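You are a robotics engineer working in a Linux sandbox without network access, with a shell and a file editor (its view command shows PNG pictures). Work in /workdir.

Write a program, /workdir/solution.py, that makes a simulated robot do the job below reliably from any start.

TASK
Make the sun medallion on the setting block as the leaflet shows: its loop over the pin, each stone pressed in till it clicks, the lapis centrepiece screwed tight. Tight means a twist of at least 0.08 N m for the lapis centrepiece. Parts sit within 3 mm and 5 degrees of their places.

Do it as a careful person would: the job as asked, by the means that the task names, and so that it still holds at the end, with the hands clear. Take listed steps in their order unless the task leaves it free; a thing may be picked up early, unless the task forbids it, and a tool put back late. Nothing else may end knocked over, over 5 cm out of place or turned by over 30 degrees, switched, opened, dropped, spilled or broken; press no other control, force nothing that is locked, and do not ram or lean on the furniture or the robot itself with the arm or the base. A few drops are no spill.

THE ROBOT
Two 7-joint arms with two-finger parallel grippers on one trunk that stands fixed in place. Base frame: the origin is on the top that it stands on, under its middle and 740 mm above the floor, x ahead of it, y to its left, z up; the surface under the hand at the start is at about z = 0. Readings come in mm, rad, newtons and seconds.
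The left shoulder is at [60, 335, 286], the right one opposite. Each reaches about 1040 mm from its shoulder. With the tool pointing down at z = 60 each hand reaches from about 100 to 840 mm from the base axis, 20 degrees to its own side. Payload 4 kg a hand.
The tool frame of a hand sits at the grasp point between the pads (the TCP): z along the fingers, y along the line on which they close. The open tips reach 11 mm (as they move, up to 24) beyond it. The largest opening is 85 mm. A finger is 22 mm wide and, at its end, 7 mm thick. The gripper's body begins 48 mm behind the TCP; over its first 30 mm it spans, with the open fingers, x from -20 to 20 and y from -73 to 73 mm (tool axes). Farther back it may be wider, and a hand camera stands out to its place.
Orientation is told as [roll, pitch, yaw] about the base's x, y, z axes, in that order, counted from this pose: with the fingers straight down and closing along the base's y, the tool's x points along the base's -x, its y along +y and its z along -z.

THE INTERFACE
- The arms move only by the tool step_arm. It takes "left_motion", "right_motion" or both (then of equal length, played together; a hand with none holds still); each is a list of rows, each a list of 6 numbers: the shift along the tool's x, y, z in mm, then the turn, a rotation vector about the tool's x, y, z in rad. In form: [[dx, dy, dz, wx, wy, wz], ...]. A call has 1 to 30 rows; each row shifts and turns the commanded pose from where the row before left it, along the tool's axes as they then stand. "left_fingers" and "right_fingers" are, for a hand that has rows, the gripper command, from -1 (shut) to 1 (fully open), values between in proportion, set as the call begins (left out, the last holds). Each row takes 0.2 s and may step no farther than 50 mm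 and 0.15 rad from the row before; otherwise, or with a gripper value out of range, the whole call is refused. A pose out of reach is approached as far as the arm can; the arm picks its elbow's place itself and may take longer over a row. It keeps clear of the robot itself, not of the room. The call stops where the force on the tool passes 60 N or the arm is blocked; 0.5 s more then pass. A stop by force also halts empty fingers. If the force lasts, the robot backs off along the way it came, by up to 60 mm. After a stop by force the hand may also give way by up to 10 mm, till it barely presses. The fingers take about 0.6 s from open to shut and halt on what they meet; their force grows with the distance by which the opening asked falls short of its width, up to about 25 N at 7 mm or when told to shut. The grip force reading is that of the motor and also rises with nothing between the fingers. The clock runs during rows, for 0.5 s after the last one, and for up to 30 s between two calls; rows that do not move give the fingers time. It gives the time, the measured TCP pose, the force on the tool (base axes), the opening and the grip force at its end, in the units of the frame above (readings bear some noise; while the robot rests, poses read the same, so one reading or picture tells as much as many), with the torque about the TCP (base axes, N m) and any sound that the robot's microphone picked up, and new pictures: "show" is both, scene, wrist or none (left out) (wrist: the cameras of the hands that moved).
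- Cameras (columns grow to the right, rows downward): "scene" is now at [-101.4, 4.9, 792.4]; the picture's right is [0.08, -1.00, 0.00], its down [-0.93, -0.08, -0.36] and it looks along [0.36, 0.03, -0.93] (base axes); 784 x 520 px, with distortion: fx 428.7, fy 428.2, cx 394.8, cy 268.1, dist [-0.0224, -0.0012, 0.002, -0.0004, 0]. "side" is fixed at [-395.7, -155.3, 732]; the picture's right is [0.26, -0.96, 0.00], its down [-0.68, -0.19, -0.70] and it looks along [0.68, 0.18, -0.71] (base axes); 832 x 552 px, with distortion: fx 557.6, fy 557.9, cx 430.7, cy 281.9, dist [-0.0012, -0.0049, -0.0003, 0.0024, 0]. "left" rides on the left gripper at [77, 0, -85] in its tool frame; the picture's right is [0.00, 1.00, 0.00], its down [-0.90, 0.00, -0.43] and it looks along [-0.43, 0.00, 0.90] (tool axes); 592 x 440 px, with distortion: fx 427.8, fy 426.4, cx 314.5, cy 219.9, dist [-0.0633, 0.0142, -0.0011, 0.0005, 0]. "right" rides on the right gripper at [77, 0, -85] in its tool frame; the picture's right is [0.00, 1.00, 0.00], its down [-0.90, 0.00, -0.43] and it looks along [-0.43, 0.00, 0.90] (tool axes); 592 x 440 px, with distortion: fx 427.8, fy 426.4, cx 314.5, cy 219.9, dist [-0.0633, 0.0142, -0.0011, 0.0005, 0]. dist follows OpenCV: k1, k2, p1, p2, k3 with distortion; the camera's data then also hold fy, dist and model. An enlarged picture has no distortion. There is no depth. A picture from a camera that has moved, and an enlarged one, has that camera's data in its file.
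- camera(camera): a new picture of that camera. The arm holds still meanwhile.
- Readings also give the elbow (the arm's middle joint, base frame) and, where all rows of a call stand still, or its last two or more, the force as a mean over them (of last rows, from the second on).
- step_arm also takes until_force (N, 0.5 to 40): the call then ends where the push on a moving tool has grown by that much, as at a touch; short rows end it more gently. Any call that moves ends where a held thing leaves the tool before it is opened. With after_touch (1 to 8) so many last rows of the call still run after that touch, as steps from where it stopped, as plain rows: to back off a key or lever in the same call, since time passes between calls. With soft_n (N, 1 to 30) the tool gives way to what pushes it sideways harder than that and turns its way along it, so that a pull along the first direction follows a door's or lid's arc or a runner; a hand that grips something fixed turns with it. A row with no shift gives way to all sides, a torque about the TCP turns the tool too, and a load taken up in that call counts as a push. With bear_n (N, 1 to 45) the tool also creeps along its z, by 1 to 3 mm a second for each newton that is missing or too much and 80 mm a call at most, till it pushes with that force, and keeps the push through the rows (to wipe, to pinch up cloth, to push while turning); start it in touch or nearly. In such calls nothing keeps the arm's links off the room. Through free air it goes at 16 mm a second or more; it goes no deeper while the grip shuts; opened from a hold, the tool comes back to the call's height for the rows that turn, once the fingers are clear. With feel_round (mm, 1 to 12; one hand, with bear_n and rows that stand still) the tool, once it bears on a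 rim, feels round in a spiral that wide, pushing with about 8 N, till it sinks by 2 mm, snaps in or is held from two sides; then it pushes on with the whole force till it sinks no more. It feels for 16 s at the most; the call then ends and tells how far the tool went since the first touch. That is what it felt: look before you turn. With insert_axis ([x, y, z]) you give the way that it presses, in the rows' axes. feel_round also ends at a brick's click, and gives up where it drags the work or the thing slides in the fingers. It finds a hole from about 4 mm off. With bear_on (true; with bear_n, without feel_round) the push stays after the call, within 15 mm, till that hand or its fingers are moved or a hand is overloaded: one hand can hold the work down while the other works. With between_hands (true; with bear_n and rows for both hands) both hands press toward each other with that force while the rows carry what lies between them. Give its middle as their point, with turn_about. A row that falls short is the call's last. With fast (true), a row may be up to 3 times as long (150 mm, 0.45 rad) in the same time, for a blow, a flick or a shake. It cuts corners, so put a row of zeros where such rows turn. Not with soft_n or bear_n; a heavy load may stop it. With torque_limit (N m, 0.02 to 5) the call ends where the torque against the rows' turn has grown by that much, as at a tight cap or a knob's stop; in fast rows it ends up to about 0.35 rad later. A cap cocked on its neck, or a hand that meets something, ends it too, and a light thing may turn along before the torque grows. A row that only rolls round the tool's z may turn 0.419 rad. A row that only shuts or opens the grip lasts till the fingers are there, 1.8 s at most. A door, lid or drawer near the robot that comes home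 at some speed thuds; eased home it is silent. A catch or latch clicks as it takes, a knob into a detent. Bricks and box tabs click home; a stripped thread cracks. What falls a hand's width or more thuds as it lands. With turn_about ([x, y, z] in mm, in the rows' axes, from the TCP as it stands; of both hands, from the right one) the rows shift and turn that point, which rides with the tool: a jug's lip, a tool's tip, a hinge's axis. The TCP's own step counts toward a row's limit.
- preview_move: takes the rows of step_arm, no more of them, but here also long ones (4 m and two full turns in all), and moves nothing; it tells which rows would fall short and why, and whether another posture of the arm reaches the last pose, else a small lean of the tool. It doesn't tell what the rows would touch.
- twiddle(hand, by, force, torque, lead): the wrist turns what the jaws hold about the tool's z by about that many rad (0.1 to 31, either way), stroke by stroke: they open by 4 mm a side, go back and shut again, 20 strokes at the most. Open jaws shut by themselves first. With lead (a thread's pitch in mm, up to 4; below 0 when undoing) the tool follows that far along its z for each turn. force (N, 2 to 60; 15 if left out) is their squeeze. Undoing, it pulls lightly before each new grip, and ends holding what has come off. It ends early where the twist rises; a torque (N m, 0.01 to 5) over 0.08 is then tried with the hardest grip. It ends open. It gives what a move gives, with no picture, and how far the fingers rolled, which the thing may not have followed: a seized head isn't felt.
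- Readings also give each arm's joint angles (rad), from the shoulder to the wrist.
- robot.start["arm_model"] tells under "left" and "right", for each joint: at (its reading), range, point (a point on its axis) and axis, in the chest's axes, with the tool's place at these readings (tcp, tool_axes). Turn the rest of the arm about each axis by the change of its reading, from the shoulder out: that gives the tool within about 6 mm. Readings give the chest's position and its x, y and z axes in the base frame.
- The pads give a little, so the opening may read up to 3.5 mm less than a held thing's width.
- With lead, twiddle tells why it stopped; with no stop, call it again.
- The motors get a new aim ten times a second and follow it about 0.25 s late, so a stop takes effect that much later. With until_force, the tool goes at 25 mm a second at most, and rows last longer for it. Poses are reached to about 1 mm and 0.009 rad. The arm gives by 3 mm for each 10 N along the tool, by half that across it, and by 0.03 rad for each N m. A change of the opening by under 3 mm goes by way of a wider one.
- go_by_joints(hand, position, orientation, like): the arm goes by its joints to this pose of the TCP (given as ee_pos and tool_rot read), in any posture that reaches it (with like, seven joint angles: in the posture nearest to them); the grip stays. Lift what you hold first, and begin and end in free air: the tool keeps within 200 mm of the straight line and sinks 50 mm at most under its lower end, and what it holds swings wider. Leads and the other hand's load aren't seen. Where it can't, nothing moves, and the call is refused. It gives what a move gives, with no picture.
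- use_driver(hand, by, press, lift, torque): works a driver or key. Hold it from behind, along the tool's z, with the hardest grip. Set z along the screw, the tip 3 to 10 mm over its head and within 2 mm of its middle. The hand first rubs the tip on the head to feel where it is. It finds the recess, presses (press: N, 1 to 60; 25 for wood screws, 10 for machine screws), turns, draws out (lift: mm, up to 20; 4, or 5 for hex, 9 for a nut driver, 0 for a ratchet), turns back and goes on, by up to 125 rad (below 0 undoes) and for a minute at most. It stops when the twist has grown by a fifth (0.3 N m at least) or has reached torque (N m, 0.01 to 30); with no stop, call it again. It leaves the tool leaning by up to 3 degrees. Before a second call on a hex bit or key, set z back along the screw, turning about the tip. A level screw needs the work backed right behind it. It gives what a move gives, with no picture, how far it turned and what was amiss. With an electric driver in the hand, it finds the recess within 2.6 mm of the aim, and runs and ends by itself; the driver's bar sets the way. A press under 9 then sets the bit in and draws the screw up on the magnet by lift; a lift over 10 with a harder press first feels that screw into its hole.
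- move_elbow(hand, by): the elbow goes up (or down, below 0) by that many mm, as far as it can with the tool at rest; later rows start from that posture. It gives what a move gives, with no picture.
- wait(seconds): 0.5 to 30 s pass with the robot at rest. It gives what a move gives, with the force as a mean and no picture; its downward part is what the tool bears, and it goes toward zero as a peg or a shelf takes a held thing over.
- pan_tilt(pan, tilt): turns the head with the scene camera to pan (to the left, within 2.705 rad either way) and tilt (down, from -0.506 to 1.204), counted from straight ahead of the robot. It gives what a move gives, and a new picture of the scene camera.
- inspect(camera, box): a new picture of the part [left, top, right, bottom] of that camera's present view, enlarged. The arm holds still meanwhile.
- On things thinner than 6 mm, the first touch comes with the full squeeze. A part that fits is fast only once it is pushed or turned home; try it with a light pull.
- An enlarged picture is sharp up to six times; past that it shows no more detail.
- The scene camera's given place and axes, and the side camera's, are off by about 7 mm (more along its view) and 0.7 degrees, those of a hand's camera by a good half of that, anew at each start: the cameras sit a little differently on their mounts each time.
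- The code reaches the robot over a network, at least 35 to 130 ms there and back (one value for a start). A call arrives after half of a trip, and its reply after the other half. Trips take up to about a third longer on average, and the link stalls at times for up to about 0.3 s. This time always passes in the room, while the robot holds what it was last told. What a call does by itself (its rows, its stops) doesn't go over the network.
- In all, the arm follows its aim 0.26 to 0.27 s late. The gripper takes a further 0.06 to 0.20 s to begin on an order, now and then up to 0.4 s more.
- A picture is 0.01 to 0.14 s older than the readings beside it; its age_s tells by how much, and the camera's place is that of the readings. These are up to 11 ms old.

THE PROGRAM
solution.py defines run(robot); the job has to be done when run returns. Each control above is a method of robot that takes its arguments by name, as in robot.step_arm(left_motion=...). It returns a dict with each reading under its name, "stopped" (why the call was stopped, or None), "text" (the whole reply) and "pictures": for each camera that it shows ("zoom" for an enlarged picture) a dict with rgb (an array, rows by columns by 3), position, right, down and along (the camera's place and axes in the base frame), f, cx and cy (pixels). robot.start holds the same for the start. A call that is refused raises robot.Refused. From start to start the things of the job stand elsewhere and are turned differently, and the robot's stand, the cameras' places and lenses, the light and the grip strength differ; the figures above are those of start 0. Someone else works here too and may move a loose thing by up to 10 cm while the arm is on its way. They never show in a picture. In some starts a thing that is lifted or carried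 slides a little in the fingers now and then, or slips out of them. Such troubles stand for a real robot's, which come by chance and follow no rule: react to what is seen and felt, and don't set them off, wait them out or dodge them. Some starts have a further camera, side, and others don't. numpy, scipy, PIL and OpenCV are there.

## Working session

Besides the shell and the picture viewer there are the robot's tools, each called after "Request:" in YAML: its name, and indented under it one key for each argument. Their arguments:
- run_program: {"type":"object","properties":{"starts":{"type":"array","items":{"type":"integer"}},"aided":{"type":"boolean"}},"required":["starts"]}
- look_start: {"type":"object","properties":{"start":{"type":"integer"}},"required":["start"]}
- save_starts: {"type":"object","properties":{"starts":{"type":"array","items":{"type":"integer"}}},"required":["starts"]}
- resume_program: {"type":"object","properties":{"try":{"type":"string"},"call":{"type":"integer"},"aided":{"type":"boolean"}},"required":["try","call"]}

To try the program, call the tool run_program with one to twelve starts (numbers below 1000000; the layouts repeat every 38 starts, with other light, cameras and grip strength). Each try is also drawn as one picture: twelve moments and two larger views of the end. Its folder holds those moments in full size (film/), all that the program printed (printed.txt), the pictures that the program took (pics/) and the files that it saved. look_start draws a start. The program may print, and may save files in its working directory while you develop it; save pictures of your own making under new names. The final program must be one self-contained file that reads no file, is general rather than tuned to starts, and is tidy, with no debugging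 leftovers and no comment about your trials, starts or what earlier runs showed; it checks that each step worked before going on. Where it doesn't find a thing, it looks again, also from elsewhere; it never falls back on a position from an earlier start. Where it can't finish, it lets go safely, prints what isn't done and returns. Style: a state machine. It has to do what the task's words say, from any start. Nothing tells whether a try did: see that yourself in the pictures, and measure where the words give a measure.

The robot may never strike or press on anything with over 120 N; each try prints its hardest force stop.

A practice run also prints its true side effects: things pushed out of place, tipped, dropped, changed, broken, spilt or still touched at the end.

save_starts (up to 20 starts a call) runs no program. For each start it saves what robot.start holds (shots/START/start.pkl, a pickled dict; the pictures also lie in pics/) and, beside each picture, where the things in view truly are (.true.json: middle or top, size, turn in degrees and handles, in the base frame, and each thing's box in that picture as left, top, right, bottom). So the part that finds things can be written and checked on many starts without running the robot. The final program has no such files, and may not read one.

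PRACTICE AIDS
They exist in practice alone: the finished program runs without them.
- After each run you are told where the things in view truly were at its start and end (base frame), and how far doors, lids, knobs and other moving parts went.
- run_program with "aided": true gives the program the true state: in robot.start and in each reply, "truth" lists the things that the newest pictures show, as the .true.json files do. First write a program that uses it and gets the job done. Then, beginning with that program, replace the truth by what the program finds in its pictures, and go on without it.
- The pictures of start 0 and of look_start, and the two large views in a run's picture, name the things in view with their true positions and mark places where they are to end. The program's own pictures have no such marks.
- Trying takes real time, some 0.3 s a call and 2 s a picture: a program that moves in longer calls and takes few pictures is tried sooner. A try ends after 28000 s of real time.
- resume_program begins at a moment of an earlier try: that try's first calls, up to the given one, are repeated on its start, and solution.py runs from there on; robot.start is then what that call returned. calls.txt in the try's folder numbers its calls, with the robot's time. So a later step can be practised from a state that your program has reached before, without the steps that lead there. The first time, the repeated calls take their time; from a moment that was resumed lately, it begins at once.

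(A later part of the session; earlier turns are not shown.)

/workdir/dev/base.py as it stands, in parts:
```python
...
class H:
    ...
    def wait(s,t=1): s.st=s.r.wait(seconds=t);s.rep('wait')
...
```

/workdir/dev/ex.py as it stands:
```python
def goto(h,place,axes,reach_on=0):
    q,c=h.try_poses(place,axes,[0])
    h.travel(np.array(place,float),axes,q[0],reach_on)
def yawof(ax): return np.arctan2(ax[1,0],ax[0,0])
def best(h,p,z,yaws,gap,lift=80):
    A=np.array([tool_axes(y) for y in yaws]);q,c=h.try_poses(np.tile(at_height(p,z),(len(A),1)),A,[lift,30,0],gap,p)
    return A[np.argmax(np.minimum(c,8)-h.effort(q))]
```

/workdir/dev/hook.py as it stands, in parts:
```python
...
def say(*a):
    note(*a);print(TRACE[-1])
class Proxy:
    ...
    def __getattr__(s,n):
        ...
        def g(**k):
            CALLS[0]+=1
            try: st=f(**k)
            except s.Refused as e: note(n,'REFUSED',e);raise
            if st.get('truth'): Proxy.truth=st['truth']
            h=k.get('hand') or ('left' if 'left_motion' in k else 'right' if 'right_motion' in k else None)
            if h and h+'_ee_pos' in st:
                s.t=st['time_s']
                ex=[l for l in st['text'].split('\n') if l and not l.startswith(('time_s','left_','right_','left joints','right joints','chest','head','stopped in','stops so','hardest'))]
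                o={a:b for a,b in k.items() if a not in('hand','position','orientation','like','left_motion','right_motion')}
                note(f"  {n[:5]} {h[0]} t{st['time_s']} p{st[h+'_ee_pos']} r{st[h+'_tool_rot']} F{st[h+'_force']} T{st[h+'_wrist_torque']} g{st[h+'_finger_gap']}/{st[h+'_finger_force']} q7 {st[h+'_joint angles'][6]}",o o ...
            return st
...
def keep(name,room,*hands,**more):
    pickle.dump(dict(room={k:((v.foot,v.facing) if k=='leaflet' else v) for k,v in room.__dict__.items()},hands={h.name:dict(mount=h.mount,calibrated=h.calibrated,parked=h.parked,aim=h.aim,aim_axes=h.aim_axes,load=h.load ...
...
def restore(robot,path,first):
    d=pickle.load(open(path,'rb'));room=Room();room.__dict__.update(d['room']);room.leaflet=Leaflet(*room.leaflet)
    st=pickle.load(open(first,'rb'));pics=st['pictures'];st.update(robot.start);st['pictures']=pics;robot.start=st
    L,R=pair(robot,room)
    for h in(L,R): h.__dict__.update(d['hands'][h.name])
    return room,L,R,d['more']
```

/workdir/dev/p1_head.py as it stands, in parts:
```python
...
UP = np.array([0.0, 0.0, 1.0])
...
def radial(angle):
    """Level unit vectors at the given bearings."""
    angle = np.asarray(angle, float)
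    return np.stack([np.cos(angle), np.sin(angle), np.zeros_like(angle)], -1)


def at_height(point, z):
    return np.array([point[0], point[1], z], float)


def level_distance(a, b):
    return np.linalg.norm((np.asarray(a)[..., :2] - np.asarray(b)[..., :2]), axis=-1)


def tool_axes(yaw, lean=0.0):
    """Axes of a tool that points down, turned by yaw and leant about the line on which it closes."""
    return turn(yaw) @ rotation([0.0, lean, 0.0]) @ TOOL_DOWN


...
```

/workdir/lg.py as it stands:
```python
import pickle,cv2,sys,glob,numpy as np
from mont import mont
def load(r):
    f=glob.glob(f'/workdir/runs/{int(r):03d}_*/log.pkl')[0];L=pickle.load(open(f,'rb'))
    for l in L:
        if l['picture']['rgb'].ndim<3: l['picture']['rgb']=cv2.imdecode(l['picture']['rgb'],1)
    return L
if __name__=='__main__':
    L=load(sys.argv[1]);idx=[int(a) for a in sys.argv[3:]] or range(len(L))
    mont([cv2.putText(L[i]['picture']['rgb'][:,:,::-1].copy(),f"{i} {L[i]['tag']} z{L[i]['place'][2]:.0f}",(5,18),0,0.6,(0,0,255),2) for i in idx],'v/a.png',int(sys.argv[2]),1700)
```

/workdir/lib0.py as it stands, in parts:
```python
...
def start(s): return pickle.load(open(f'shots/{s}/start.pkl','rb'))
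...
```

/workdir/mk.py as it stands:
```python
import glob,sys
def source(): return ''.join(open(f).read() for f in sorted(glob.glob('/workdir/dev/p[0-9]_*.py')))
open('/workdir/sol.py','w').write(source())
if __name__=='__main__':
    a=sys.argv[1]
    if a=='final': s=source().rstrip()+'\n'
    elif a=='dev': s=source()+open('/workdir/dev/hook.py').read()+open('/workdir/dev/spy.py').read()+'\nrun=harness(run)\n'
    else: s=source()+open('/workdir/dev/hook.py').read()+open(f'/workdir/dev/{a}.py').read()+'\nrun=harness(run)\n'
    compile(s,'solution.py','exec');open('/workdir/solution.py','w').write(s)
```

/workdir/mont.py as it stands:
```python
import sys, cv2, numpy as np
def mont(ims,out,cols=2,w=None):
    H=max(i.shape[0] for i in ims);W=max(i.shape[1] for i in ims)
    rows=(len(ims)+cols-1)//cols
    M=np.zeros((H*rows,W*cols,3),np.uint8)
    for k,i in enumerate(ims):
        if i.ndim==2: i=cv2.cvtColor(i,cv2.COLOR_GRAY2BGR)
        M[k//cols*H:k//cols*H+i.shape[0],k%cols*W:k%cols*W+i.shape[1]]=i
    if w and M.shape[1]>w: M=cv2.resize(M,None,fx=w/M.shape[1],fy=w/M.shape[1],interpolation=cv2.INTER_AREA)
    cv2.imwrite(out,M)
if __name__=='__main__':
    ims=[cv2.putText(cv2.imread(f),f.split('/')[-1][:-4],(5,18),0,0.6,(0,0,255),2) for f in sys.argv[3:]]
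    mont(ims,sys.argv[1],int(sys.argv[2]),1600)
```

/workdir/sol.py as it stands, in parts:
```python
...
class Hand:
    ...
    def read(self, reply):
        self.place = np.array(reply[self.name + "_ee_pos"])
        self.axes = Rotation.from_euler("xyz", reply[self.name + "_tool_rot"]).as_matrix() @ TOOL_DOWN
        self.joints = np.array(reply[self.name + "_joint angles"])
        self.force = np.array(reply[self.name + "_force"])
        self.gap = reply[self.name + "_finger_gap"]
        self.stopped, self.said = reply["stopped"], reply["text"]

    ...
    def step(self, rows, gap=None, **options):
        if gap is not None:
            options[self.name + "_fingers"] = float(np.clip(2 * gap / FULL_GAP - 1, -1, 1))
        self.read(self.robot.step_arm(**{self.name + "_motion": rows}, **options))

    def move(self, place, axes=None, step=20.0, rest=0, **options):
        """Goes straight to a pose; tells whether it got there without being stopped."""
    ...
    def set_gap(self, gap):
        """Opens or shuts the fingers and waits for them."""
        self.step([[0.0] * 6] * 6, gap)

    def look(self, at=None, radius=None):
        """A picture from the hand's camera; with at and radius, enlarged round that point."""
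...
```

View /workdir/v/a.png

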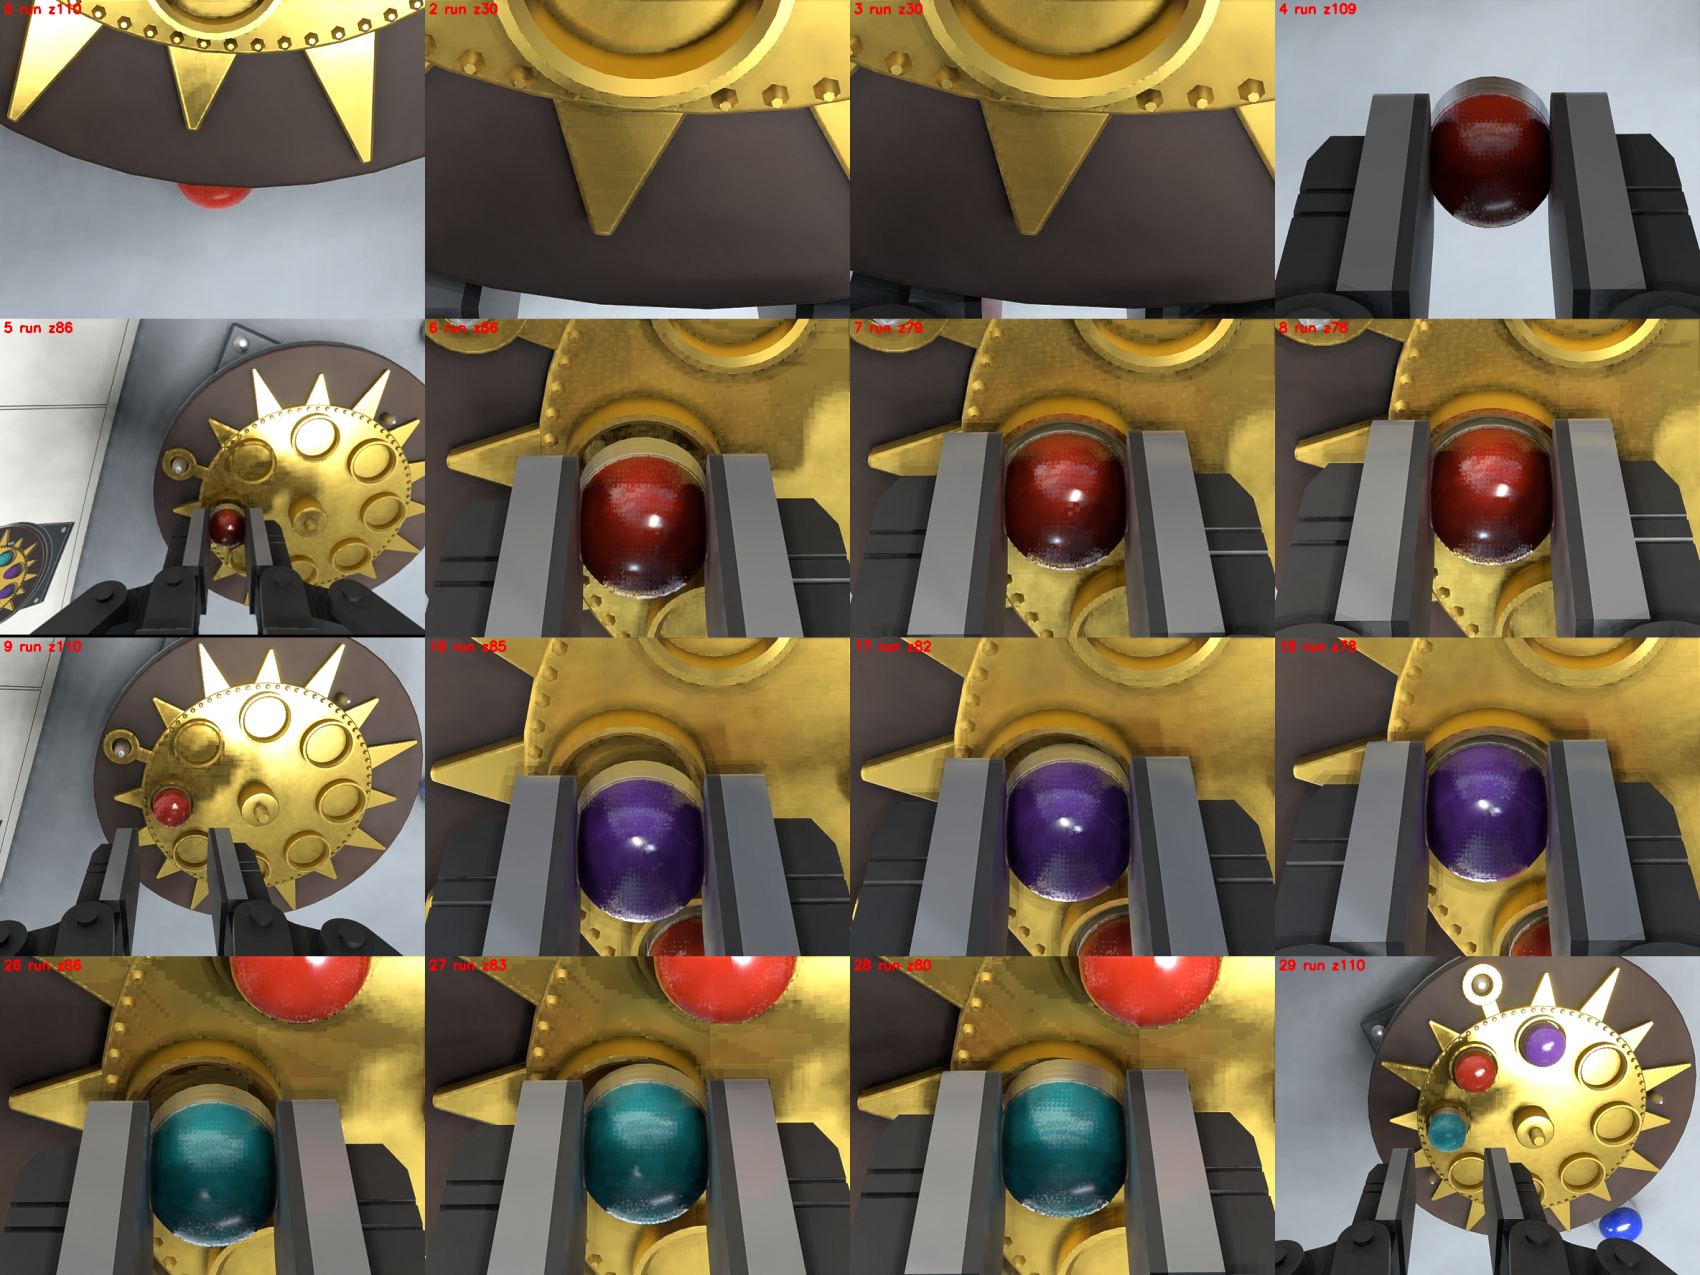

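```bash
cd /workdir; cat dev/ex.py > dev/e6.py; cat >> dev/e6.py <<'EOF'
def run(robot):
    room,L,R,_=restore(robot,'/workdir/runs/008_start10/s3.pkl','/workdir/shots/10/start.pkl');CALLS[0]=154
    C=np.array([434.5,65.3,46]);b=np.radians(-1)
    L.set_gap(0)
    for seat in(22.5,-22.5,67.5):
        a=b+np.radians(seat);S=C+36.4*radial(a)
        L.move(at_height(S,100));L.move(at_height(S,80),step=2,until_force=3);say('touch',L.place,L.force)
        for i in range(12):
            L.step([[0,0,1.2,0,0,0],[0.]*6,[0.]*6]);say('   ',L.place-S,L.force,[l for l in L.said.split('\n') if 'click' in l or 'sound' in l])
            if L.force[2]>40 or 'click' in L.said: break
        if seat==22.5: print(L.said)
        L.look(S+7*UP,25)
        L.step([[0,0,-10,0,0,0]]*3+[[0.]*6]);L.aim=L.place
    L.set_gap(85);L.look(C,70)
EOF
python3 mk.py e6
```

```text
(no output)
```

Request:
resume_program:
  try: "008_start10"
  call: 154
  aided: true

```text
start 10: the program ran to its end; ended at 265 s after 51 calls; force stops 0; side effects: none; picture: runs/009_start10/film.png
truly, at the start (base frame, mm): brass sun plate middle [416.0, 298.0, 10.0], turned -2.0 degrees; carnelian stone middle [356.0, 92.0, 7.0], turned 18.0 degrees; carnelian stone middle [442.0, -254.0, 7.0], turned -1.0 degrees; howlite stone middle [390.0, -268.0, 7.0], turned 66.0 degrees; howlite stone middle [370.0, -80.0, 7.0], turned 18.0 degrees; turquoise stone middle [399.0, -35.0, 7.0], turned -89.0 degrees; turquoise stone middle [453.0, -99.0, 7.0], turned -144.0 degrees; amethyst stone middle [241.0, -59.0, 7.0], turned 2.0 degrees; amethyst stone middle [391.0, 153.0, 7.0], turned 129.0 degrees; lapis centrepiece middle [319.0, 34.0, 10.0], turned -122.0 degrees; leaflet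 middle [636.0, 65.0, 133.0], turned -90.0 degrees
truly, at the end (base frame, mm): brass sun plate middle [435.0, 65.0, 56.0], turned -91.0 degrees; carnelian stone middle [468.0, 79.0, 56.0], turned -34.0 degrees; carnelian stone middle [442.0, -254.0, 7.0], turned -1.0 degrees; howlite stone middle [390.0, -268.0, 7.0], turned 66.0 degrees; howlite stone middle [370.0, -80.0, 7.0], turned 18.0 degrees; turquoise stone middle [448.0, 99.0, 56.0], turned 27.0 degrees; turquoise stone middle [453.0, -99.0, 7.0], turned -144.0 degrees; amethyst stone middle [241.0, -59.0, 7.0], turned 2.0 degrees; amethyst stone middle [468.0, 51.0, 56.0], turned 77.0 degrees; lapis centrepiece middle [319.0, 34.0, 10.0], turned -122.0 degrees; leaflet middle [636.0, 65.0, 133.0], turned -90.0 degrees
.03  0.26 41.7 ] [-3.6  2.5 17.8] []
[165]     [ 0.03  0.26 41.7 ] [-5.7  2.8 20.2] []
[166]     [ 0.03  0.26 41.7 ] [-6.   4.5 22.9] []
[167]     [ 0.03  0.26 41.7 ] [-6.4  3.9 24.1] []
[168]     [ 0.03  0.26 41.6 ] [-7.5  4.  25.9] []
[169]     [ 0.03  0.26 41.6 ] [-6.8  5.8 27.5] []
time_s: 222.7
left_ee_pos: [468.4, 78.9, 87.6]
left_tool_rot: [-0.003, 0.0, 2.749]
left_force: [-6.8, 5.8, 27.5]
left_mean force: [-7.54, 4.92, 27.88]
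left_wrist_torque: [0.13, 0.23, 0.02]
left_finger_gap: 0.0
left_finger_force: 12.4
left_joint angles: [0.552, 0.658, 0.002, 1.698, 0.003, 0.787, -0.161]
left_elbow: [283.9, 200.8, 617.0]
right_ee_pos: [185.6, -298.2, 440.1]
right_tool_rot: [0.003, 0.0, -0.784]
right_force: [-0.2, 0.9, -0.5]
right_mean force: [-0.22, 0.19, -0.1]
right_wrist_torque: [-0.01, 0.02, 0.0]
right_finger_gap: 85.1
right_finger_force: 0.1
right_joint angles: [0.466, -0.436, 0.096, 1.742, 0.04, 1.831, 1.99]
right_elbow: [-96.2, -415.3, 669.6]
left joints allow a turn about the tool's z of: [4.189, -3.84]
chest position: [-0.1, -0.0, 285.9]
chest axes: [[1.0, 0.0, 0.0004], [0.0, 1.0, 0.0001], [-0.0004, -0.0001, 1.0]]
head pan, tilt: [0.166, 1.201]
[173] touch [469.4  50.1  87.6] [ 0.6 -0.4  0.3]
[174]     [ 1.62 -0.79 41.5 ] [ 0.  -0.2  1.9] []
[175]     [ 1.72 -0.99 41.4 ] [-1.   0.1  4. ] []
[176]     [ 1.82 -0.99 41.3 ] [-1.5  0.   8. ] []
[177]     [ 1.92 -0.99 41.2 ] [-1.8  0.2  8.9] []
[178]     [ 1.82 -1.19 41.2 ] [-1.3  0.6 12.1] []
[179]     [ 1.52 -1.39 40.8 ] [-1.2  2.  12.6] []
[180]     [ 1.62 -1.49 40.8 ] [-2.2  1.4 15.2] []
[181]     [ 1.62 -1.49 40.8 ] [-2.1  1.3 16.5] []
[182]     [ 1.82 -1.49 40.7 ] [-4.   2.9 18.6] []
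[183]     [ 1.72 -1.59 40.7 ] [-3.6  3.3 20.6] []
[184]     [ 1.72 -1.59 40.7 ] [-4.6  2.6 22.6] []
[185]     [ 1.72 -1.59 40.6 ] [-4.9  3.1 23. ] []
[189] touch [448.9  99.2  90. ] [-0.3  0.5  0.7]
[190]     [-0.01  0.32 43.6 ] [0.  0.5 2.8] []
[191]     [-0.01  0.12 43.2 ] [-0.6 -1.1  4.9] []
[192]     [ 0.29  0.52 41.4 ] [ 0.1 -0.8  2.7] []
[193]     [ 0.59  0.22 41.2 ] [0.5 0.3 5.8] []
[194]     [ 0.59  0.32 41.2 ] [-0.1  0.4  6.6] []
[195]     [ 0.79  0.22 41.1 ] [ 0.  -0.4  9.7] []
[196]     [ 1.09  0.22 41.  ] [-0.4 -0.4 12.3] []
[197]     [ 1.19  0.02 40.9 ] [-1.2  0.6 14.3] []
[198]     [ 1.19 -0.08 40.9 ] [-1.9  1.8 16.5] []
[199]     [ 1.29 -0.18 40.8 ] [-2.4  1.2 17.5] []
[200]     [ 1.29 -0.28 40.8 ] [-4.   1.9 20.9] []
[201]     [ 1.59 -0.48 40.8 ] [-4.2  2.1 24.5] []
calls 205 pics 4 sim 264.6 real 71 cpu 1
```

```bash
cd /workdir; grep -v step_ runs/009_start10/trace.txt | head -16; grep -c click runs/00[89]*/trace.txt; grep -i "click\|sound\|hear" -r runs/00[789]*/printed.txt | head; python3 lg.py 9 4
```

```text
[157] touch [468.3  78.9  87.8] [-0.1 -0.5  0.5]
[158]     [-0.07  0.26 41.8 ] [0.4 0.9 2.2] []
[159]     [ 0.03  0.26 41.8 ] [-1.7  2.5  7.2] []
[160]     [-0.07  0.26 41.8 ] [-1.8  1.2  8.2] []
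[161]     [-0.07  0.26 41.7 ] [-3.1  1.8  9.4] []
[162]     [-0.07  0.26 41.7 ] [-3.6  1.7 12.1] []
[163]     [ 0.03  0.26 41.7 ] [-4.3  2.4 17. ] []
[164]     [ 0.03  0.26 41.7 ] [-3.6  2.5 17.8] []
[165]     [ 0.03  0.26 41.7 ] [-5.7  2.8 20.2] []
[166]     [ 0.03  0.26 41.7 ] [-6.   4.5 22.9] []
[167]     [ 0.03  0.26 41.7 ] [-6.4  3.9 24.1] []
[168]     [ 0.03  0.26 41.6 ] [-7.5  4.  25.9] []
[169]     [ 0.03  0.26 41.6 ] [-6.8  5.8 27.5] []
[170]    pic 0 run
[173] touch [469.4  50.1  87.6] [ 0.6 -0.4  0.3]
[174]     [ 1.62 -0.79 41.5 ] [ 0.  -0.2  1.9] []
runs/008_start10/trace.txt:0
runs/009_start10/trace.txt:0
```

View /workdir/v/a.png

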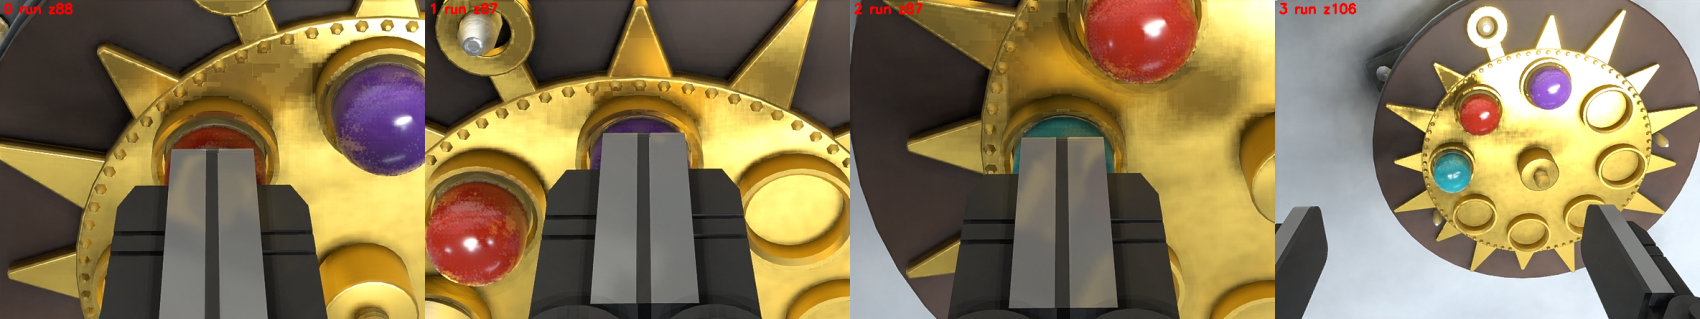

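```bash
cd /workdir; python3 - <<'EOF'
s=open('dev/hook.py').read()
s=s.replace("""ex=[l for l in st['text'].split('\\n') if l and not l.startswith(('time_s','left_','right_','left joints','right joints','chest','head','stopped in','stops so','hardest'))]""",
"""ex=[l for l in st['text'].split('\\n') if l and not re.match(r'(time_s|(left|right)_(ee_pos|tool_rot|force|mean force|wrist_torque|finger_gap|finger_force|joint angles|elbow)|(left|right) joints allow[^:]*|chest position|chest axes|head pan, tilt): [-0-9., \\[\\]]*$',l) and l!=st['stopped']]""")
s=s.replace("(st['stopped'] or '')[:110]","(st['stopped'] or '').replace('the force on the tool changed by as much as was asked; the commanded pose now lies on the row\\'s line, as far along as the tool got','touch')")
open('dev/hook.py','w').write(s)
EOF
cat dev/ex.py > dev/e7.py; cat >> dev/e7.py <<'EOF'
def pull(L,S):
    for i in range(6):
        L.step([[0,0,-0.6,0,0,0]]+[[0.]*6]*3);say('  pull',L.place-S,L.force,L.gap)
    L.look()
def run(robot):
    room,L,R,_=restore(robot,'/workdir/runs/007_start10/s2.pkl','/workdir/shots/10/start.pkl');CALLS[0]=68
    L.aim,L.aim_axes=L.place,L.axes
    S=np.array([435.35,65.7,46])+36.4*radial(np.radians(22.35))
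    L.move(at_height(S,86))
    for i in range(22):
        L.step([[0,0,0.5,0,0,0]]+[[0.]*6]*2);say('  push',L.place-S,L.force,L.gap)
        if L.force[2]>5: break
    L.step([[0,0,-2,0,0,0]]+[[0.]*6]*3);say(L.place-S,L.force)
    pull(L,S)
    L.step([[0,0,0.5,0,0,0]]*20,until_force=4)
    L.set_gap(24);L.step([[0,0,-10,0,0,0]]*2);L.set_gap(0)
    L.step([[0,0,2,0,0,0]]*20,until_force=30);say(L.place-S,L.force)
    for i in range(8):
        L.step([[0,0,1.5,0,0,0]]+[[0.]*6]*2);say('  push',L.place-S,L.force,L.gap)
        if L.force[2]>50: break
    print(robot.r.wait(seconds=1).keys())
EOF
python3 mk.py e7
```

```text
(no output)
```

Request:
resume_program:
  try: "008_start10"
  call: 68
  aided: true

```text
start 10: the program ran to its end; ended at 171 s after 43 calls; force stops 0; side effects: sun stone is still touched; picture: runs/010_start10/film.png
truly, at the start (base frame, mm): brass sun plate middle [416.0, 298.0, 10.0], turned -2.0 degrees; carnelian stone middle [356.0, 92.0, 7.0], turned 18.0 degrees; carnelian stone middle [442.0, -254.0, 7.0], turned -1.0 degrees; howlite stone middle [390.0, -268.0, 7.0], turned 66.0 degrees; howlite stone middle [370.0, -80.0, 7.0], turned 18.0 degrees; turquoise stone middle [399.0, -35.0, 7.0], turned -89.0 degrees; turquoise stone middle [453.0, -99.0, 7.0], turned -144.0 degrees; amethyst stone middle [241.0, -59.0, 7.0], turned 2.0 degrees; amethyst stone middle [391.0, 153.0, 7.0], turned 129.0 degrees; lapis centrepiece middle [319.0, 34.0, 10.0], turned -122.0 degrees; leaflet middle [636.0, 65.0, 133.0], turned -90.0 degrees
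truly, at the end (base frame, mm): brass sun plate middle [436.0, 65.0, 56.0], turned -90.0 degrees; carnelian stone middle [470.0, 79.0, 56.0], turned -34.0 degrees; carnelian stone middle [442.0, -254.0, 7.0], turned -1.0 degrees; howlite stone middle [390.0, -268.0, 7.0], turned 66.0 degrees; howlite stone middle [370.0, -80.0, 7.0], turned 18.0 degrees; turquoise stone middle [399.0, -35.0, 7.0], turned -89.0 degrees; turquoise stone middle [453.0, -99.0, 7.0], turned -144.0 degrees; amethyst stone middle [241.0, -59.0, 7.0], turned 2.0 degrees; amethyst stone middle [391.0, 153.0, 7.0], turned 129.0 degrees; lapis centrepiece middle [319.0, 34.0, 10.0], turned -122.0 degrees; leaflet middle [636.0, 65.0, 133.0], turned -90.0 degrees
[70]   push [-0.22 -0.44 39.9 ] [ 0.1 -0.4  0.3] 15.70
[71]   push [-0.02 -0.44 38.6 ] [-0.6 -0.3  0.3] 15.70
[72]   push [-0.02 -0.44 38.6 ] [-0.3 -0.3 -0.6] 15.70
[73]   push [-0.02 -0.44 38.6 ] [0.6 0.1 0.1] 15.70
[74]   push [ 0.18 -0.44 37.6 ] [ 0.4  0.4 -0.3] 15.70
[75]   push [ 0.88  0.66 37.6 ] [-1.   0.   0.4] 15.70
[76]   push [ 0.68  0.76 36.6 ] [ 0.7 -0.7  0.7] 15.70
[77]   push [ 0.68  0.76 36.6 ] [-0.5 -0.1 -0.6] 15.70
[78]   push [-0.12  0.66 35.5 ] [0.1 0.4 0.1] 15.70
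[79]   push [-0.02  0.66 35.6 ] [ 0.6  0.3 -0.1] 15.70
[80]   push [-0.02  0.66 35.6 ] [ 0.3 -0.1  0.4] 15.70
[81]   push [-0.32  0.66 34.5 ] [-0.4 -0.6 -0.1] 15.70
[82]   push [ 0.38  0.16 34.2 ] [0.3 0.3 0.8] 15.70
[83]   push [ 0.38  0.16 34.  ] [0.  0.5 1.3] 15.70
[84]   push [ 0.38  0.16 34.  ] [-0.4 -0.7  2.6] 15.70
[85]   push [-0.12  0.16 33.2 ] [0.1 0.5 2.1] 15.70
[86]   push [-0.12  0.16 33.2 ] [-0.6  1.1  2.6] 15.70
[87]   push [-0.12  0.16 33.2 ] [-1.2  0.8  3.4] 15.70
[88]   push [-0.22  0.16 33.2 ] [-0.9  1.1  4.9] 15.70
[89]   push [-0.22  0.16 33.2 ] [-0.9  1.1  7.4] 15.70
[90] [-0.22  0.16 33.2 ] [-0.4 -0.4  2.9]
[91]   pull [-0.22  0.16 33.2 ] [-0.4 -0.6  0. ] 15.70
[92]   pull [-0.22  0.16 33.2 ] [-0.2 -0.5  0. ] 15.70
[93]   pull [-0.42  0.26 33.7 ] [-0.4  0.1 -1.7] 15.70
[94]   pull [-0.22  0.26 33.9 ] [ 0.3 -0.1 -2.1] 15.70
[95]   pull [-0.12  0.16 35.  ] [-0.5  0.2 -2.8] 15.70
[96]   pull [-0.12  0.16 35.  ] [ 0.3 -0.3 -2.4] 15.70
[102] [ 0.88  0.16 41.5 ] [-0.5  0.3  1.2]
[103]   push [ 1.08  0.06 41.5 ] [-0.5  0.8  4.3] 0.00
[104]   push [ 1.08  0.06 41.5 ] [-0.6  1.5  6.4] 0.00
[105]   push [ 1.08  0.16 41.4 ] [-3.2  0.7 10.5] 0.00
[106]   push [ 1.08  0.06 41.4 ] [-2.2  1.9 12.4] 0.00
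[107]   push [ 1.08  0.06 41.4 ] [-2.8  3.6 13.9] 0.00
[108]   push [ 1.08  0.06 41.4 ] [-3.9  4.1 18.2] 0.00
[109]   push [ 1.08  0.06 41.4 ] [-5.5  3.4 19.1] 0.00
[110]   push [ 1.18  0.06 41.4 ] [-6.9  4.3 24.1] 0.00
dict_keys(['stopped', 'text', 'time_s', 'left_ee_pos', 'left_tool_rot', 'left_force', 'left_mean force', 'left_wrist_torque', 'left_finger_gap', 'left_finger_force', 'left_joint angles', 'left_elbow', 'right_ee_pos', 'right_tool_rot', 'right_force', 'right_mean force', 'right_wrist_torque', 'right_finger_gap', 'right_finger_force', 'right_joint angles', 'right_elbow', 'chest position', 'chest axes', 'head pan, tilt', 'truth', 'pictures'])
calls 110 pics 1 sim 168.9 real 56 cpu 1
```

```bash
cd /workdir; grep step_ runs/010_start10/trace.txt | sed -n '12,36p' | cut -c1-330
```

```text
[80]   step_ l t127.9 p[469.0, 80.2, 81.6] r[0.0, -0.003, 1.965] F[0.3, -0.1, 0.4] T[-0.04, -0.06, -0.02] g15.7/22.3 q7 0.632   
[81]   step_ l t129.1 p[468.7, 80.2, 80.5] r[0.0, -0.003, 1.965] F[-0.4, -0.6, -0.1] T[0.01, -0.04, -0.02] g15.7/21.6 q7 0.632   
[82]   step_ l t130.3 p[469.4, 79.7, 80.2] r[0.0, -0.003, 1.965] F[0.3, 0.3, 0.8] T[0.03, -0.01, 0.04] g15.7/21.5 q7 0.632   
[83]   step_ l t131.4 p[469.4, 79.7, 80.0] r[0.0, -0.003, 1.967] F[0.0, 0.5, 1.3] T[0.03, 0.02, 0.02] g15.7/21.4 q7 0.632   
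[84]   step_ l t132.6 p[469.4, 79.7, 80.0] r[0.0, -0.003, 1.965] F[-0.4, -0.7, 2.6] T[0.0, 0.02, 0.0] g15.7/22.1 q7 0.632   
[85]   step_ l t133.8 p[468.9, 79.7, 79.2] r[0.0, -0.003, 1.965] F[0.1, 0.5, 2.1] T[0.02, 0.06, -0.01] g15.7/21.5 q7 0.632   ['heard: snap']
[86]   step_ l t135.0 p[468.9, 79.7, 79.2] r[0.0, -0.003, 1.965] F[-0.6, 1.1, 2.6] T[-0.01, -0.02, -0.03] g15.7/21.7 q7 0.632   
[87]   step_ l t136.2 p[468.9, 79.7, 79.2] r[0.0, -0.003, 1.965] F[-1.2, 0.8, 3.4] T[0.0, 0.01, -0.01] g15.7/21.8 q7 0.632   
[88]   step_ l t137.3 p[468.8, 79.7, 79.2] r[0.0, -0.003, 1.965] F[-0.9, 1.1, 4.9] T[0.0, -0.01, 0.0] g15.7/21.8 q7 0.632   
[89]   step_ l t138.5 p[468.8, 79.7, 79.2] r[0.0, -0.003, 1.965] F[-0.9, 1.1, 7.4] T[0.06, 0.05, -0.02] g15.7/21.8 q7 0.632   
[90]   step_ l t139.9 p[468.8, 79.7, 79.2] r[0.0, -0.003, 1.965] F[-0.4, -0.4, 2.9] T[0.01, -0.03, 0.0] g15.7/21.4 q7 0.632   
[91]   step_ l t141.3 p[468.8, 79.7, 79.2] r[0.0, -0.003, 1.965] F[-0.4, -0.6, 0.0] T[-0.01, 0.01, -0.03] g15.7/21.9 q7 0.632   
[92]   step_ l t142.6 p[468.8, 79.7, 79.2] r[0.0, -0.003, 1.965] F[-0.2, -0.5, 0.0] T[0.04, 0.03, 0.0] g15.7/21.9 q7 0.632   
[93]   step_ l t144.0 p[468.6, 79.8, 79.7] r[0.0, -0.003, 1.967] F[-0.4, 0.1, -1.7] T[-0.01, -0.04, 0.02] g15.7/22.2 q7 0.63   
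[94]   step_ l t145.4 p[468.8, 79.8, 79.9] r[-0.002, -0.004, 1.965] F[0.3, -0.1, -2.1] T[0.02, -0.05, 0.04] g15.7/22.0 q7 0.628   
[95]   step_ l t146.8 p[468.9, 79.7, 81.0] r[-0.002, -0.003, 1.967] F[-0.5, 0.2, -2.8] T[0.05, -0.06, -0.02] g15.7/21.8 q7 0.628   
[96]   step_ l t148.2 p[468.9, 79.7, 81.0] r[-0.002, -0.003, 1.965] F[0.3, -0.3, -2.4] T[0.02, -0.05, 0.0] g15.7/21.5 q7 0.628   
[98]   step_ l t151.0 p[469.2, 79.9, 79.4] r[0.002, -0.003, 1.965] F[0.6, 0.1, -0.7] T[-0.04, 0.06, -0.02] g15.7/21.6 q7 0.632 {'until_force': 4} stopped in row 11 (left hand): touch 
[99]   step_ l t153.2 p[469.2, 79.9, 79.4] r[0.002, -0.003, 1.957] F[0.0, -0.6, -0.2] T[0.0, 0.01, 0.02] g23.5/0.1 q7 0.639 {'left_fingers': -0.43529411764705883}  
[100]   step_ l t154.1 p[469.5, 79.5, 100.2] r[0.002, -0.002, 1.957] F[0.1, -0.4, 0.6] T[0.01, 0.01, 0.01] g24.3/0.1 q7 0.637   
[101]   step_ l t156.1 p[469.5, 79.5, 100.3] r[0.002, -0.002, 1.957] F[0.5, -0.4, -0.1] T[-0.01, 0.02, 0.01] g0.0/17.6 q7 0.637 {'left_fingers': -1.0}  
[102]   step_ l t159.5 p[469.9, 79.7, 87.5] r[0.004, -0.003, 1.957] F[-0.5, 0.3, 1.2] T[0.0, 0.03, 0.0] g0.0/12.0 q7 0.635 {'until_force': 30} stopped in row 14 (left hand): touch 
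[103]   step_ l t160.7 p[470.1, 79.6, 87.5] r[0.0, -0.002, 1.958] F[-0.5, 0.8, 4.3] T[0.02, 0.01, 0.01] g0.0/12.1 q7 0.634   
[104]   step_ l t161.9 p[470.1, 79.6, 87.5] r[0.0, -0.002, 1.958] F[-0.6, 1.5, 6.4] T[0.04, 0.01, 0.01] g0.0/12.1 q7 0.634   
[105]   step_ l t163.1 p[470.1, 79.7, 87.4] r[0.0, 0.002, 1.956] F[-3.2, 0.7, 10.5] T[0.01, 0.06, 0.0] g0.0/11.9 q7 0.635   
```

```bash
cd /workdir; grep -h heard runs/00[6789]*/trace.txt | sed 's/stopped in.*got//' | cut -c1-200
cat dev/ex.py > dev/e8.py; cat >> dev/e8.py <<'EOF'
def run(robot):
    room,L,R,_=restore(robot,'/workdir/runs/008_start10/s3.pkl','/workdir/shots/10/start.pkl');CALLS[0]=154
    C=np.array([434.6,65.3,46]);P=np.array([319,34,0.])
    A=tool_axes(np.radians(100))
    goto(L,at_height(P,110),A);L.set_gap(42);L.look(P+9*UP,30)
    L.move(at_height(P,60),step=15);L.look(P+9*UP,25)
    L.move(at_height(P,26),step=4,rest=2);L.look(P+9*UP,22)
    L.set_gap(0);say('gap',L.gap,L.place);L.look(P+9*UP,22);L.move(at_height(P,110),step=15,rest=2);L.look(L.place-16*UP,22)
    room.loose=[l for l in room.loose if level_distance(l[1],P)>5]
    A=tool_axes(np.radians(150))
    goto(L,at_height(C,105),A);L.move(at_height(C,96),step=3,rest=2);L.look();L.look(C+25*UP,22)
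    keep('s4',room,L,R)
    L.move(at_height(C,70),step=1,until_force=3);say('touch',L.place,L.force,L.said[-50:]);L.look(C+25*UP,22)
    for i in range(3):
        st=robot.twiddle(hand='left',by=6.3,force=20,torque=0.12,lead=1.0);L.read(st);say('tw',L.place,L.gap,L.stopped);L.look(C+25*UP,22)
        print([l for l in st['text'].split('\n') if not l.startswith(('left_','right_'))])
EOF
python3 mk.py e8
```

```text
[71]   step_ l t117.0 p[468.9, 79.9, 79.0] r[0.002, -0.003, 1.967] F[-0.4, -0.8, -2.6] T[0.02, -0.01, 0.01] g15.5/22.1 q7 0.632 {'until_force': 3} stopped in row 11 (left hand): the force on the tool 
```

Request:
resume_program:
  try: "008_start10"
  call: 154
  aided: true

```text
start 10: the program ran to its end; ended at 310 s after 23 calls; force stops 0; side effects: none; picture: runs/011_start10/film.png
truly, at the start (base frame, mm): brass sun plate middle [416.0, 298.0, 10.0], turned -2.0 degrees; carnelian stone middle [356.0, 92.0, 7.0], turned 18.0 degrees; carnelian stone middle [442.0, -254.0, 7.0], turned -1.0 degrees; howlite stone middle [390.0, -268.0, 7.0], turned 66.0 degrees; howlite stone middle [370.0, -80.0, 7.0], turned 18.0 degrees; turquoise stone middle [399.0, -35.0, 7.0], turned -89.0 degrees; turquoise stone middle [453.0, -99.0, 7.0], turned -144.0 degrees; amethyst stone middle [241.0, -59.0, 7.0], turned 2.0 degrees; amethyst stone middle [391.0, 153.0, 7.0], turned 129.0 degrees; lapis centrepiece middle [319.0, 34.0, 10.0], turned -122.0 degrees; leaflet middle [636.0, 65.0, 133.0], turned -90.0 degrees
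truly, at the end (base frame, mm): brass sun plate middle [434.0, 65.0, 56.0], turned -91.0 degrees; carnelian stone middle [468.0, 79.0, 56.0], turned -34.0 degrees; carnelian stone middle [442.0, -254.0, 7.0], turned -1.0 degrees; howlite stone middle [390.0, -268.0, 7.0], turned 66.0 degrees; howlite stone middle [370.0, -80.0, 7.0], turned 18.0 degrees; turquoise stone middle [449.0, 99.0, 56.0], turned 27.0 degrees; turquoise stone middle [453.0, -99.0, 7.0], turned -144.0 degrees; amethyst stone middle [241.0, -59.0, 7.0], turned 2.0 degrees; amethyst stone middle [468.0, 51.0, 56.0], turned 78.0 degrees; lapis centrepiece middle [434.0, 65.0, 70.0], turned -77.0 degrees; leaflet middle [636.0, 65.0, 133.0], turned -90.0 degrees
[162] gap 27.10 [319.2  34.1  26.9]
[169] kept s4 at call 169
[170] touch [434.8  65.   91.4] [-0.5 -0.5  0.3] es on the row's line, as far along as the tool got
[172] tw [434.9  65.9  89.9] 41.60 None
['time_s: 246.4', 'chest position: [0.0, -0.0, 285.9]', 'chest axes: [[1.0, 0.0, 0.0], [0.0, 1.0, 0.0], [0.0, 0.0, 1.0]]', 'head pan, tilt: [0.166, 1.201]', 'fingers rolled: 6.301', 'strokes: 3']
[174] tw [434.6  66.   88.9] 41.60 None
['time_s: 278.5', 'chest position: [0.0, -0.0, 285.9]', 'chest axes: [[1.0, 0.0, 0.0], [0.0, 1.0, 0.0], [0.0, 0.0, 1.0]]', 'head pan, tilt: [0.166, 1.201]', 'fingers rolled: 6.301', 'strokes: 3']
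[176] tw [434.2  65.6  88.5] 41.60 None
['time_s: 310.3', 'chest position: [0.0, -0.0, 285.9]', 'chest axes: [[1.0, 0.0, 0.0], [0.0, 1.0, 0.0], [0.0, 0.0, 1.0]]', 'head pan, tilt: [0.166, 1.201]', 'fingers rolled: 6.301', 'strokes: 3']
calls 177 pics 11 sim 310.3 real 172 cpu 1
```

```bash
cd /workdir; grep -h heard runs/00[6789]*/trace.txt | sed 's/stopped in.*got//' | cut -c1-100,200-; grep -v "   pic" runs/011_start10/trace.txt | tail -9 | cut -c1-330; python3 lg.py 11 4
```

```text
[71]   step_ l t117.0 p[468.9, 79.9, 79.0] r[0.002, -0.003, 1.967] F[-0.4, -0.8, -2.6] T[0.02, -0.01 changed by as much as was asked; the commanded pose now l ['heard: snap']
[169] kept s4 at call 169
[170]   step_ l t224.1 p[434.8, 65.0, 91.4] r[-0.004, 0.002, 2.616] F[-0.5, -0.5, 0.3] T[-0.01, -0.02, 0.01] g27.1/21.2 q7 -0.094 {'until_force': 3} stopped in row 8 (left hand): touch 
[170] touch [434.8  65.   91.4] [-0.5 -0.5  0.3] es on the row's line, as far along as the tool got
[172]   twidd l t246.4 p[434.9, 65.9, 89.9] r[-0.003, -0.005, -0.537] F[0.1, -0.9, -0.4] T[0.02, 0.02, 0.01] g41.6/0.1 q7 2.396 {'by': 6.3, 'force': 20, 'torque': 0.12, 'lead': 1.0}  ['fingers rolled: 6.301', 'strokes: 3']
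[172] tw [434.9  65.9  89.9] 41.60 None
[174]   twidd l t278.5 p[434.6, 66.0, 88.9] r[-0.002, -0.004, -0.553] F[-0.6, 0.3, -0.9] T[0.0, 0.0, 0.01] g41.6/0.1 q7 2.398 {'by': 6.3, 'force': 20, 'torque': 0.12, 'lead': 1.0}  ['fingers rolled: 6.301', 'strokes: 3']
[174] tw [434.6  66.   88.9] 41.60 None
[176]   twidd l t310.3 p[434.2, 65.6, 88.5] r[-0.005, 0.002, -0.573] F[0.5, -0.1, 0.3] T[0.0, 0.0, -0.01] g41.6/0.0 q7 2.41 {'by': 6.3, 'force': 20, 'torque': 0.12, 'lead': 1.0}  ['fingers rolled: 6.301', 'strokes: 3']
[176] tw [434.2  65.6  88.5] 41.60 None
```

View /workdir/v/a.png

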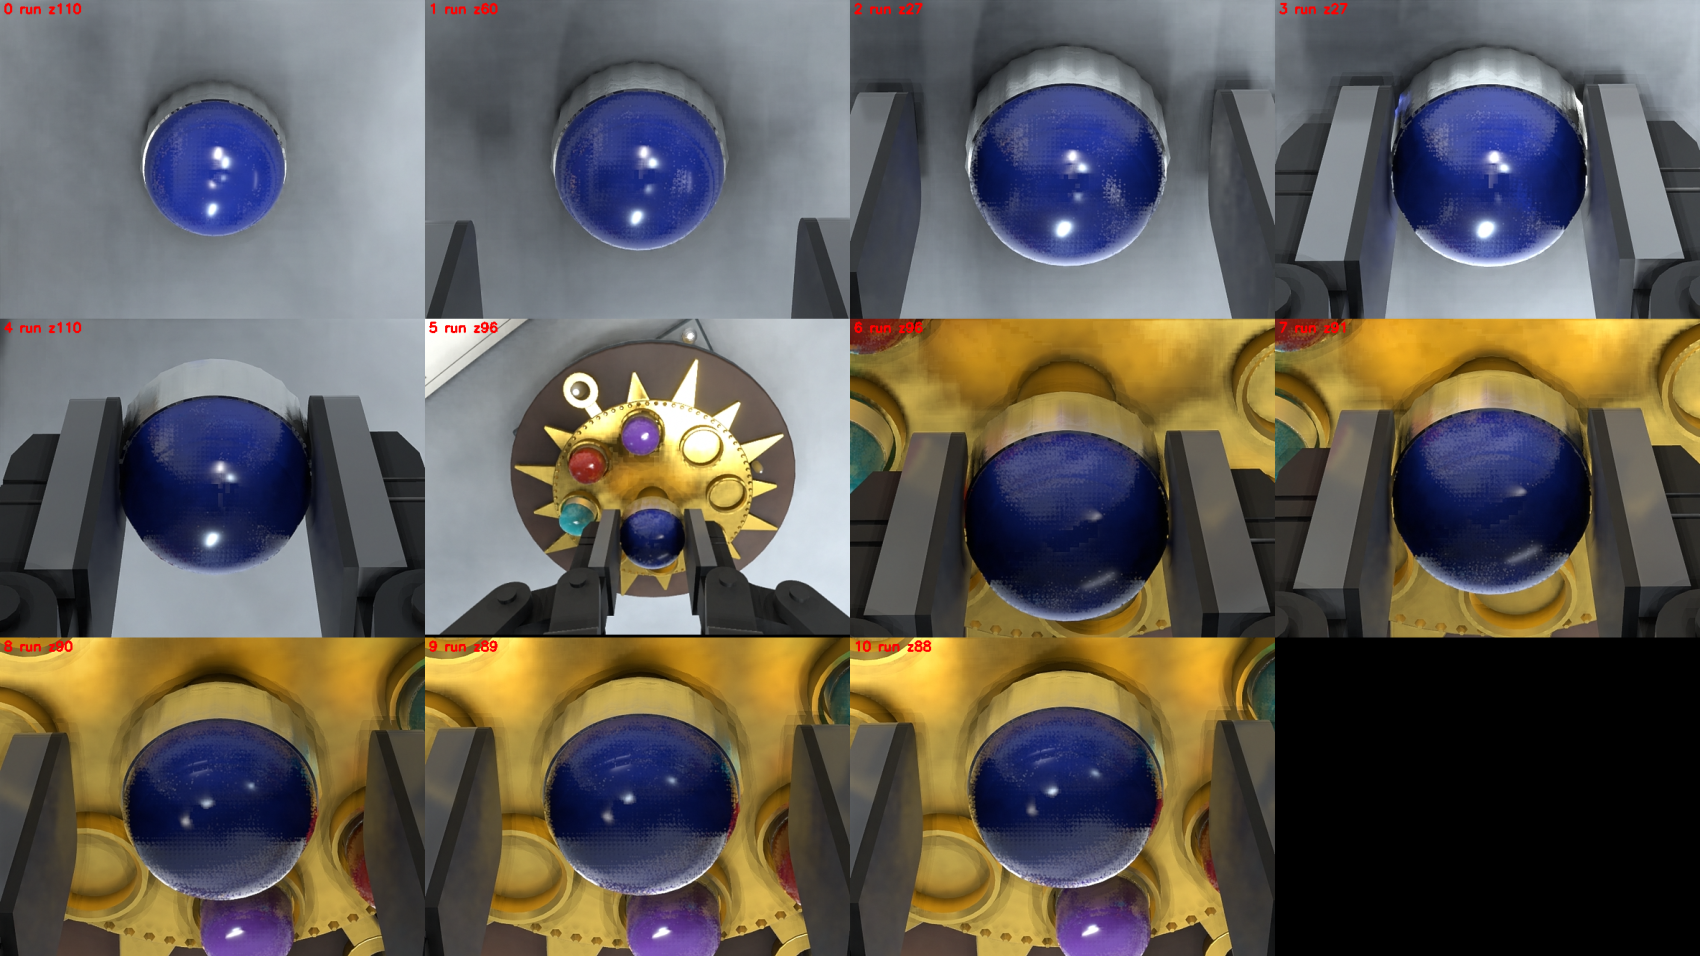

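```bash
cd /workdir; cat dev/ex.py > dev/e9.py; cat >> dev/e9.py <<'EOF'
def run(robot):
    room,L,R,_=restore(robot,'/workdir/runs/011_start10/s4.pkl','/workdir/shots/10/start.pkl');CALLS[0]=177
    C=np.array([434.6,65.3,46])
    for i in range(3):
        st=robot.twiddle(hand='left',by=14,force=20,torque=0.12,lead=1.0);L.read(st);say('tw',L.place,L.gap,L.stopped);L.look(C+22*UP,22)
        print([l for l in st['text'].split('\n') if not l.startswith(('left_','right_','chest','head '))],[k for k in st if not k.startswith(('left_','right_'))])
        if st['fingers rolled']<13: break
    L.aim,L.aim_axes=L.place,L.axes
    L.set_gap(0)
    for i in range(10):
        L.step([[0,0,0,0,0,0.01]]+[[0.]*6]*2);say(L.place,robot.r.wait(seconds=0.5)['left_wrist_torque'],yawof(L.axes))
        if abs(float(re.findall(r'left_wrist_torque: \[.*, (.*)\]',L.said)[0]))>0.15: break
    L.set_gap(42)
EOF
python3 mk.py e9
```

```text
(no output)
```

Request:
resume_program:
  try: "011_start10"
  call: 177
  aided: true

```text
start 10: the program ran to its end; ended at 357 s after 18 calls; force stops 0; side effects: none; picture: runs/012_start10/film.png
truly, at the start (base frame, mm): brass sun plate middle [416.0, 298.0, 10.0], turned -2.0 degrees; carnelian stone middle [356.0, 92.0, 7.0], turned 18.0 degrees; carnelian stone middle [442.0, -254.0, 7.0], turned -1.0 degrees; howlite stone middle [390.0, -268.0, 7.0], turned 66.0 degrees; howlite stone middle [370.0, -80.0, 7.0], turned 18.0 degrees; turquoise stone middle [399.0, -35.0, 7.0], turned -89.0 degrees; turquoise stone middle [453.0, -99.0, 7.0], turned -144.0 degrees; amethyst stone middle [241.0, -59.0, 7.0], turned 2.0 degrees; amethyst stone middle [391.0, 153.0, 7.0], turned 129.0 degrees; lapis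 centrepiece middle [319.0, 34.0, 10.0], turned -122.0 degrees; leaflet middle [636.0, 65.0, 133.0], turned -90.0 degrees
truly, at the end (base frame, mm): brass sun plate middle [435.0, 66.0, 56.0], turned -92.0 degrees; carnelian stone middle [469.0, 79.0, 56.0], turned -35.0 degrees; carnelian stone middle [442.0, -254.0, 7.0], turned -1.0 degrees; howlite stone middle [390.0, -268.0, 7.0], turned 66.0 degrees; howlite stone middle [370.0, -80.0, 7.0], turned 18.0 degrees; turquoise stone middle [450.0, 99.0, 56.0], turned 27.0 degrees; turquoise stone middle [453.0, -99.0, 7.0], turned -144.0 degrees; amethyst stone middle [241.0, -59.0, 7.0], turned 2.0 degrees; amethyst stone middle [468.0, 51.0, 56.0], turned 77.0 degrees; lapis centrepiece middle [435.0, 66.0, 69.0], turned 67.0 degrees; leaflet middle [636.0, 65.0, 133.0], turned -90.0 degrees
[178] tw [434.   66.2  88. ] 41.50 the twist at the wrist rose to the torque asked for
['time_s: 337.0', 'fingers rolled: 2.985', 'strokes: 3', 'stopped: the twist at the wrist rose to the torque asked for'] ['stopped', 'text', 'time_s', 'chest position', 'chest axes', 'head pan, tilt', 'fingers rolled', 'strokes', 'truth', 'pictures']
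[181] [433.9  65.7  88.2] [-0.02, 0.01, 0.05] 3.05
[182] [433.8  65.7  88.2] [0.01, -0.01, 0.03] 3.04
[183] [433.9  65.8  88.2] [-0.01, 0.03, 0.06] 3.03
[184] [433.8  65.7  88.2] [-0.03, 0.01, 0.02] 3.02
[185] [433.9  66.   88.2] [-0.03, 0.01, 0.16] 3.02
[186] [433.8  66.   88.2] [-0.01, -0.01, 0.13] 3.01
[187] [433.8  66.1  88.2] [-0.02, 0.01, 0.12] 2.99
calls 188 pics 1 sim 357.2 real 71 cpu 1
```

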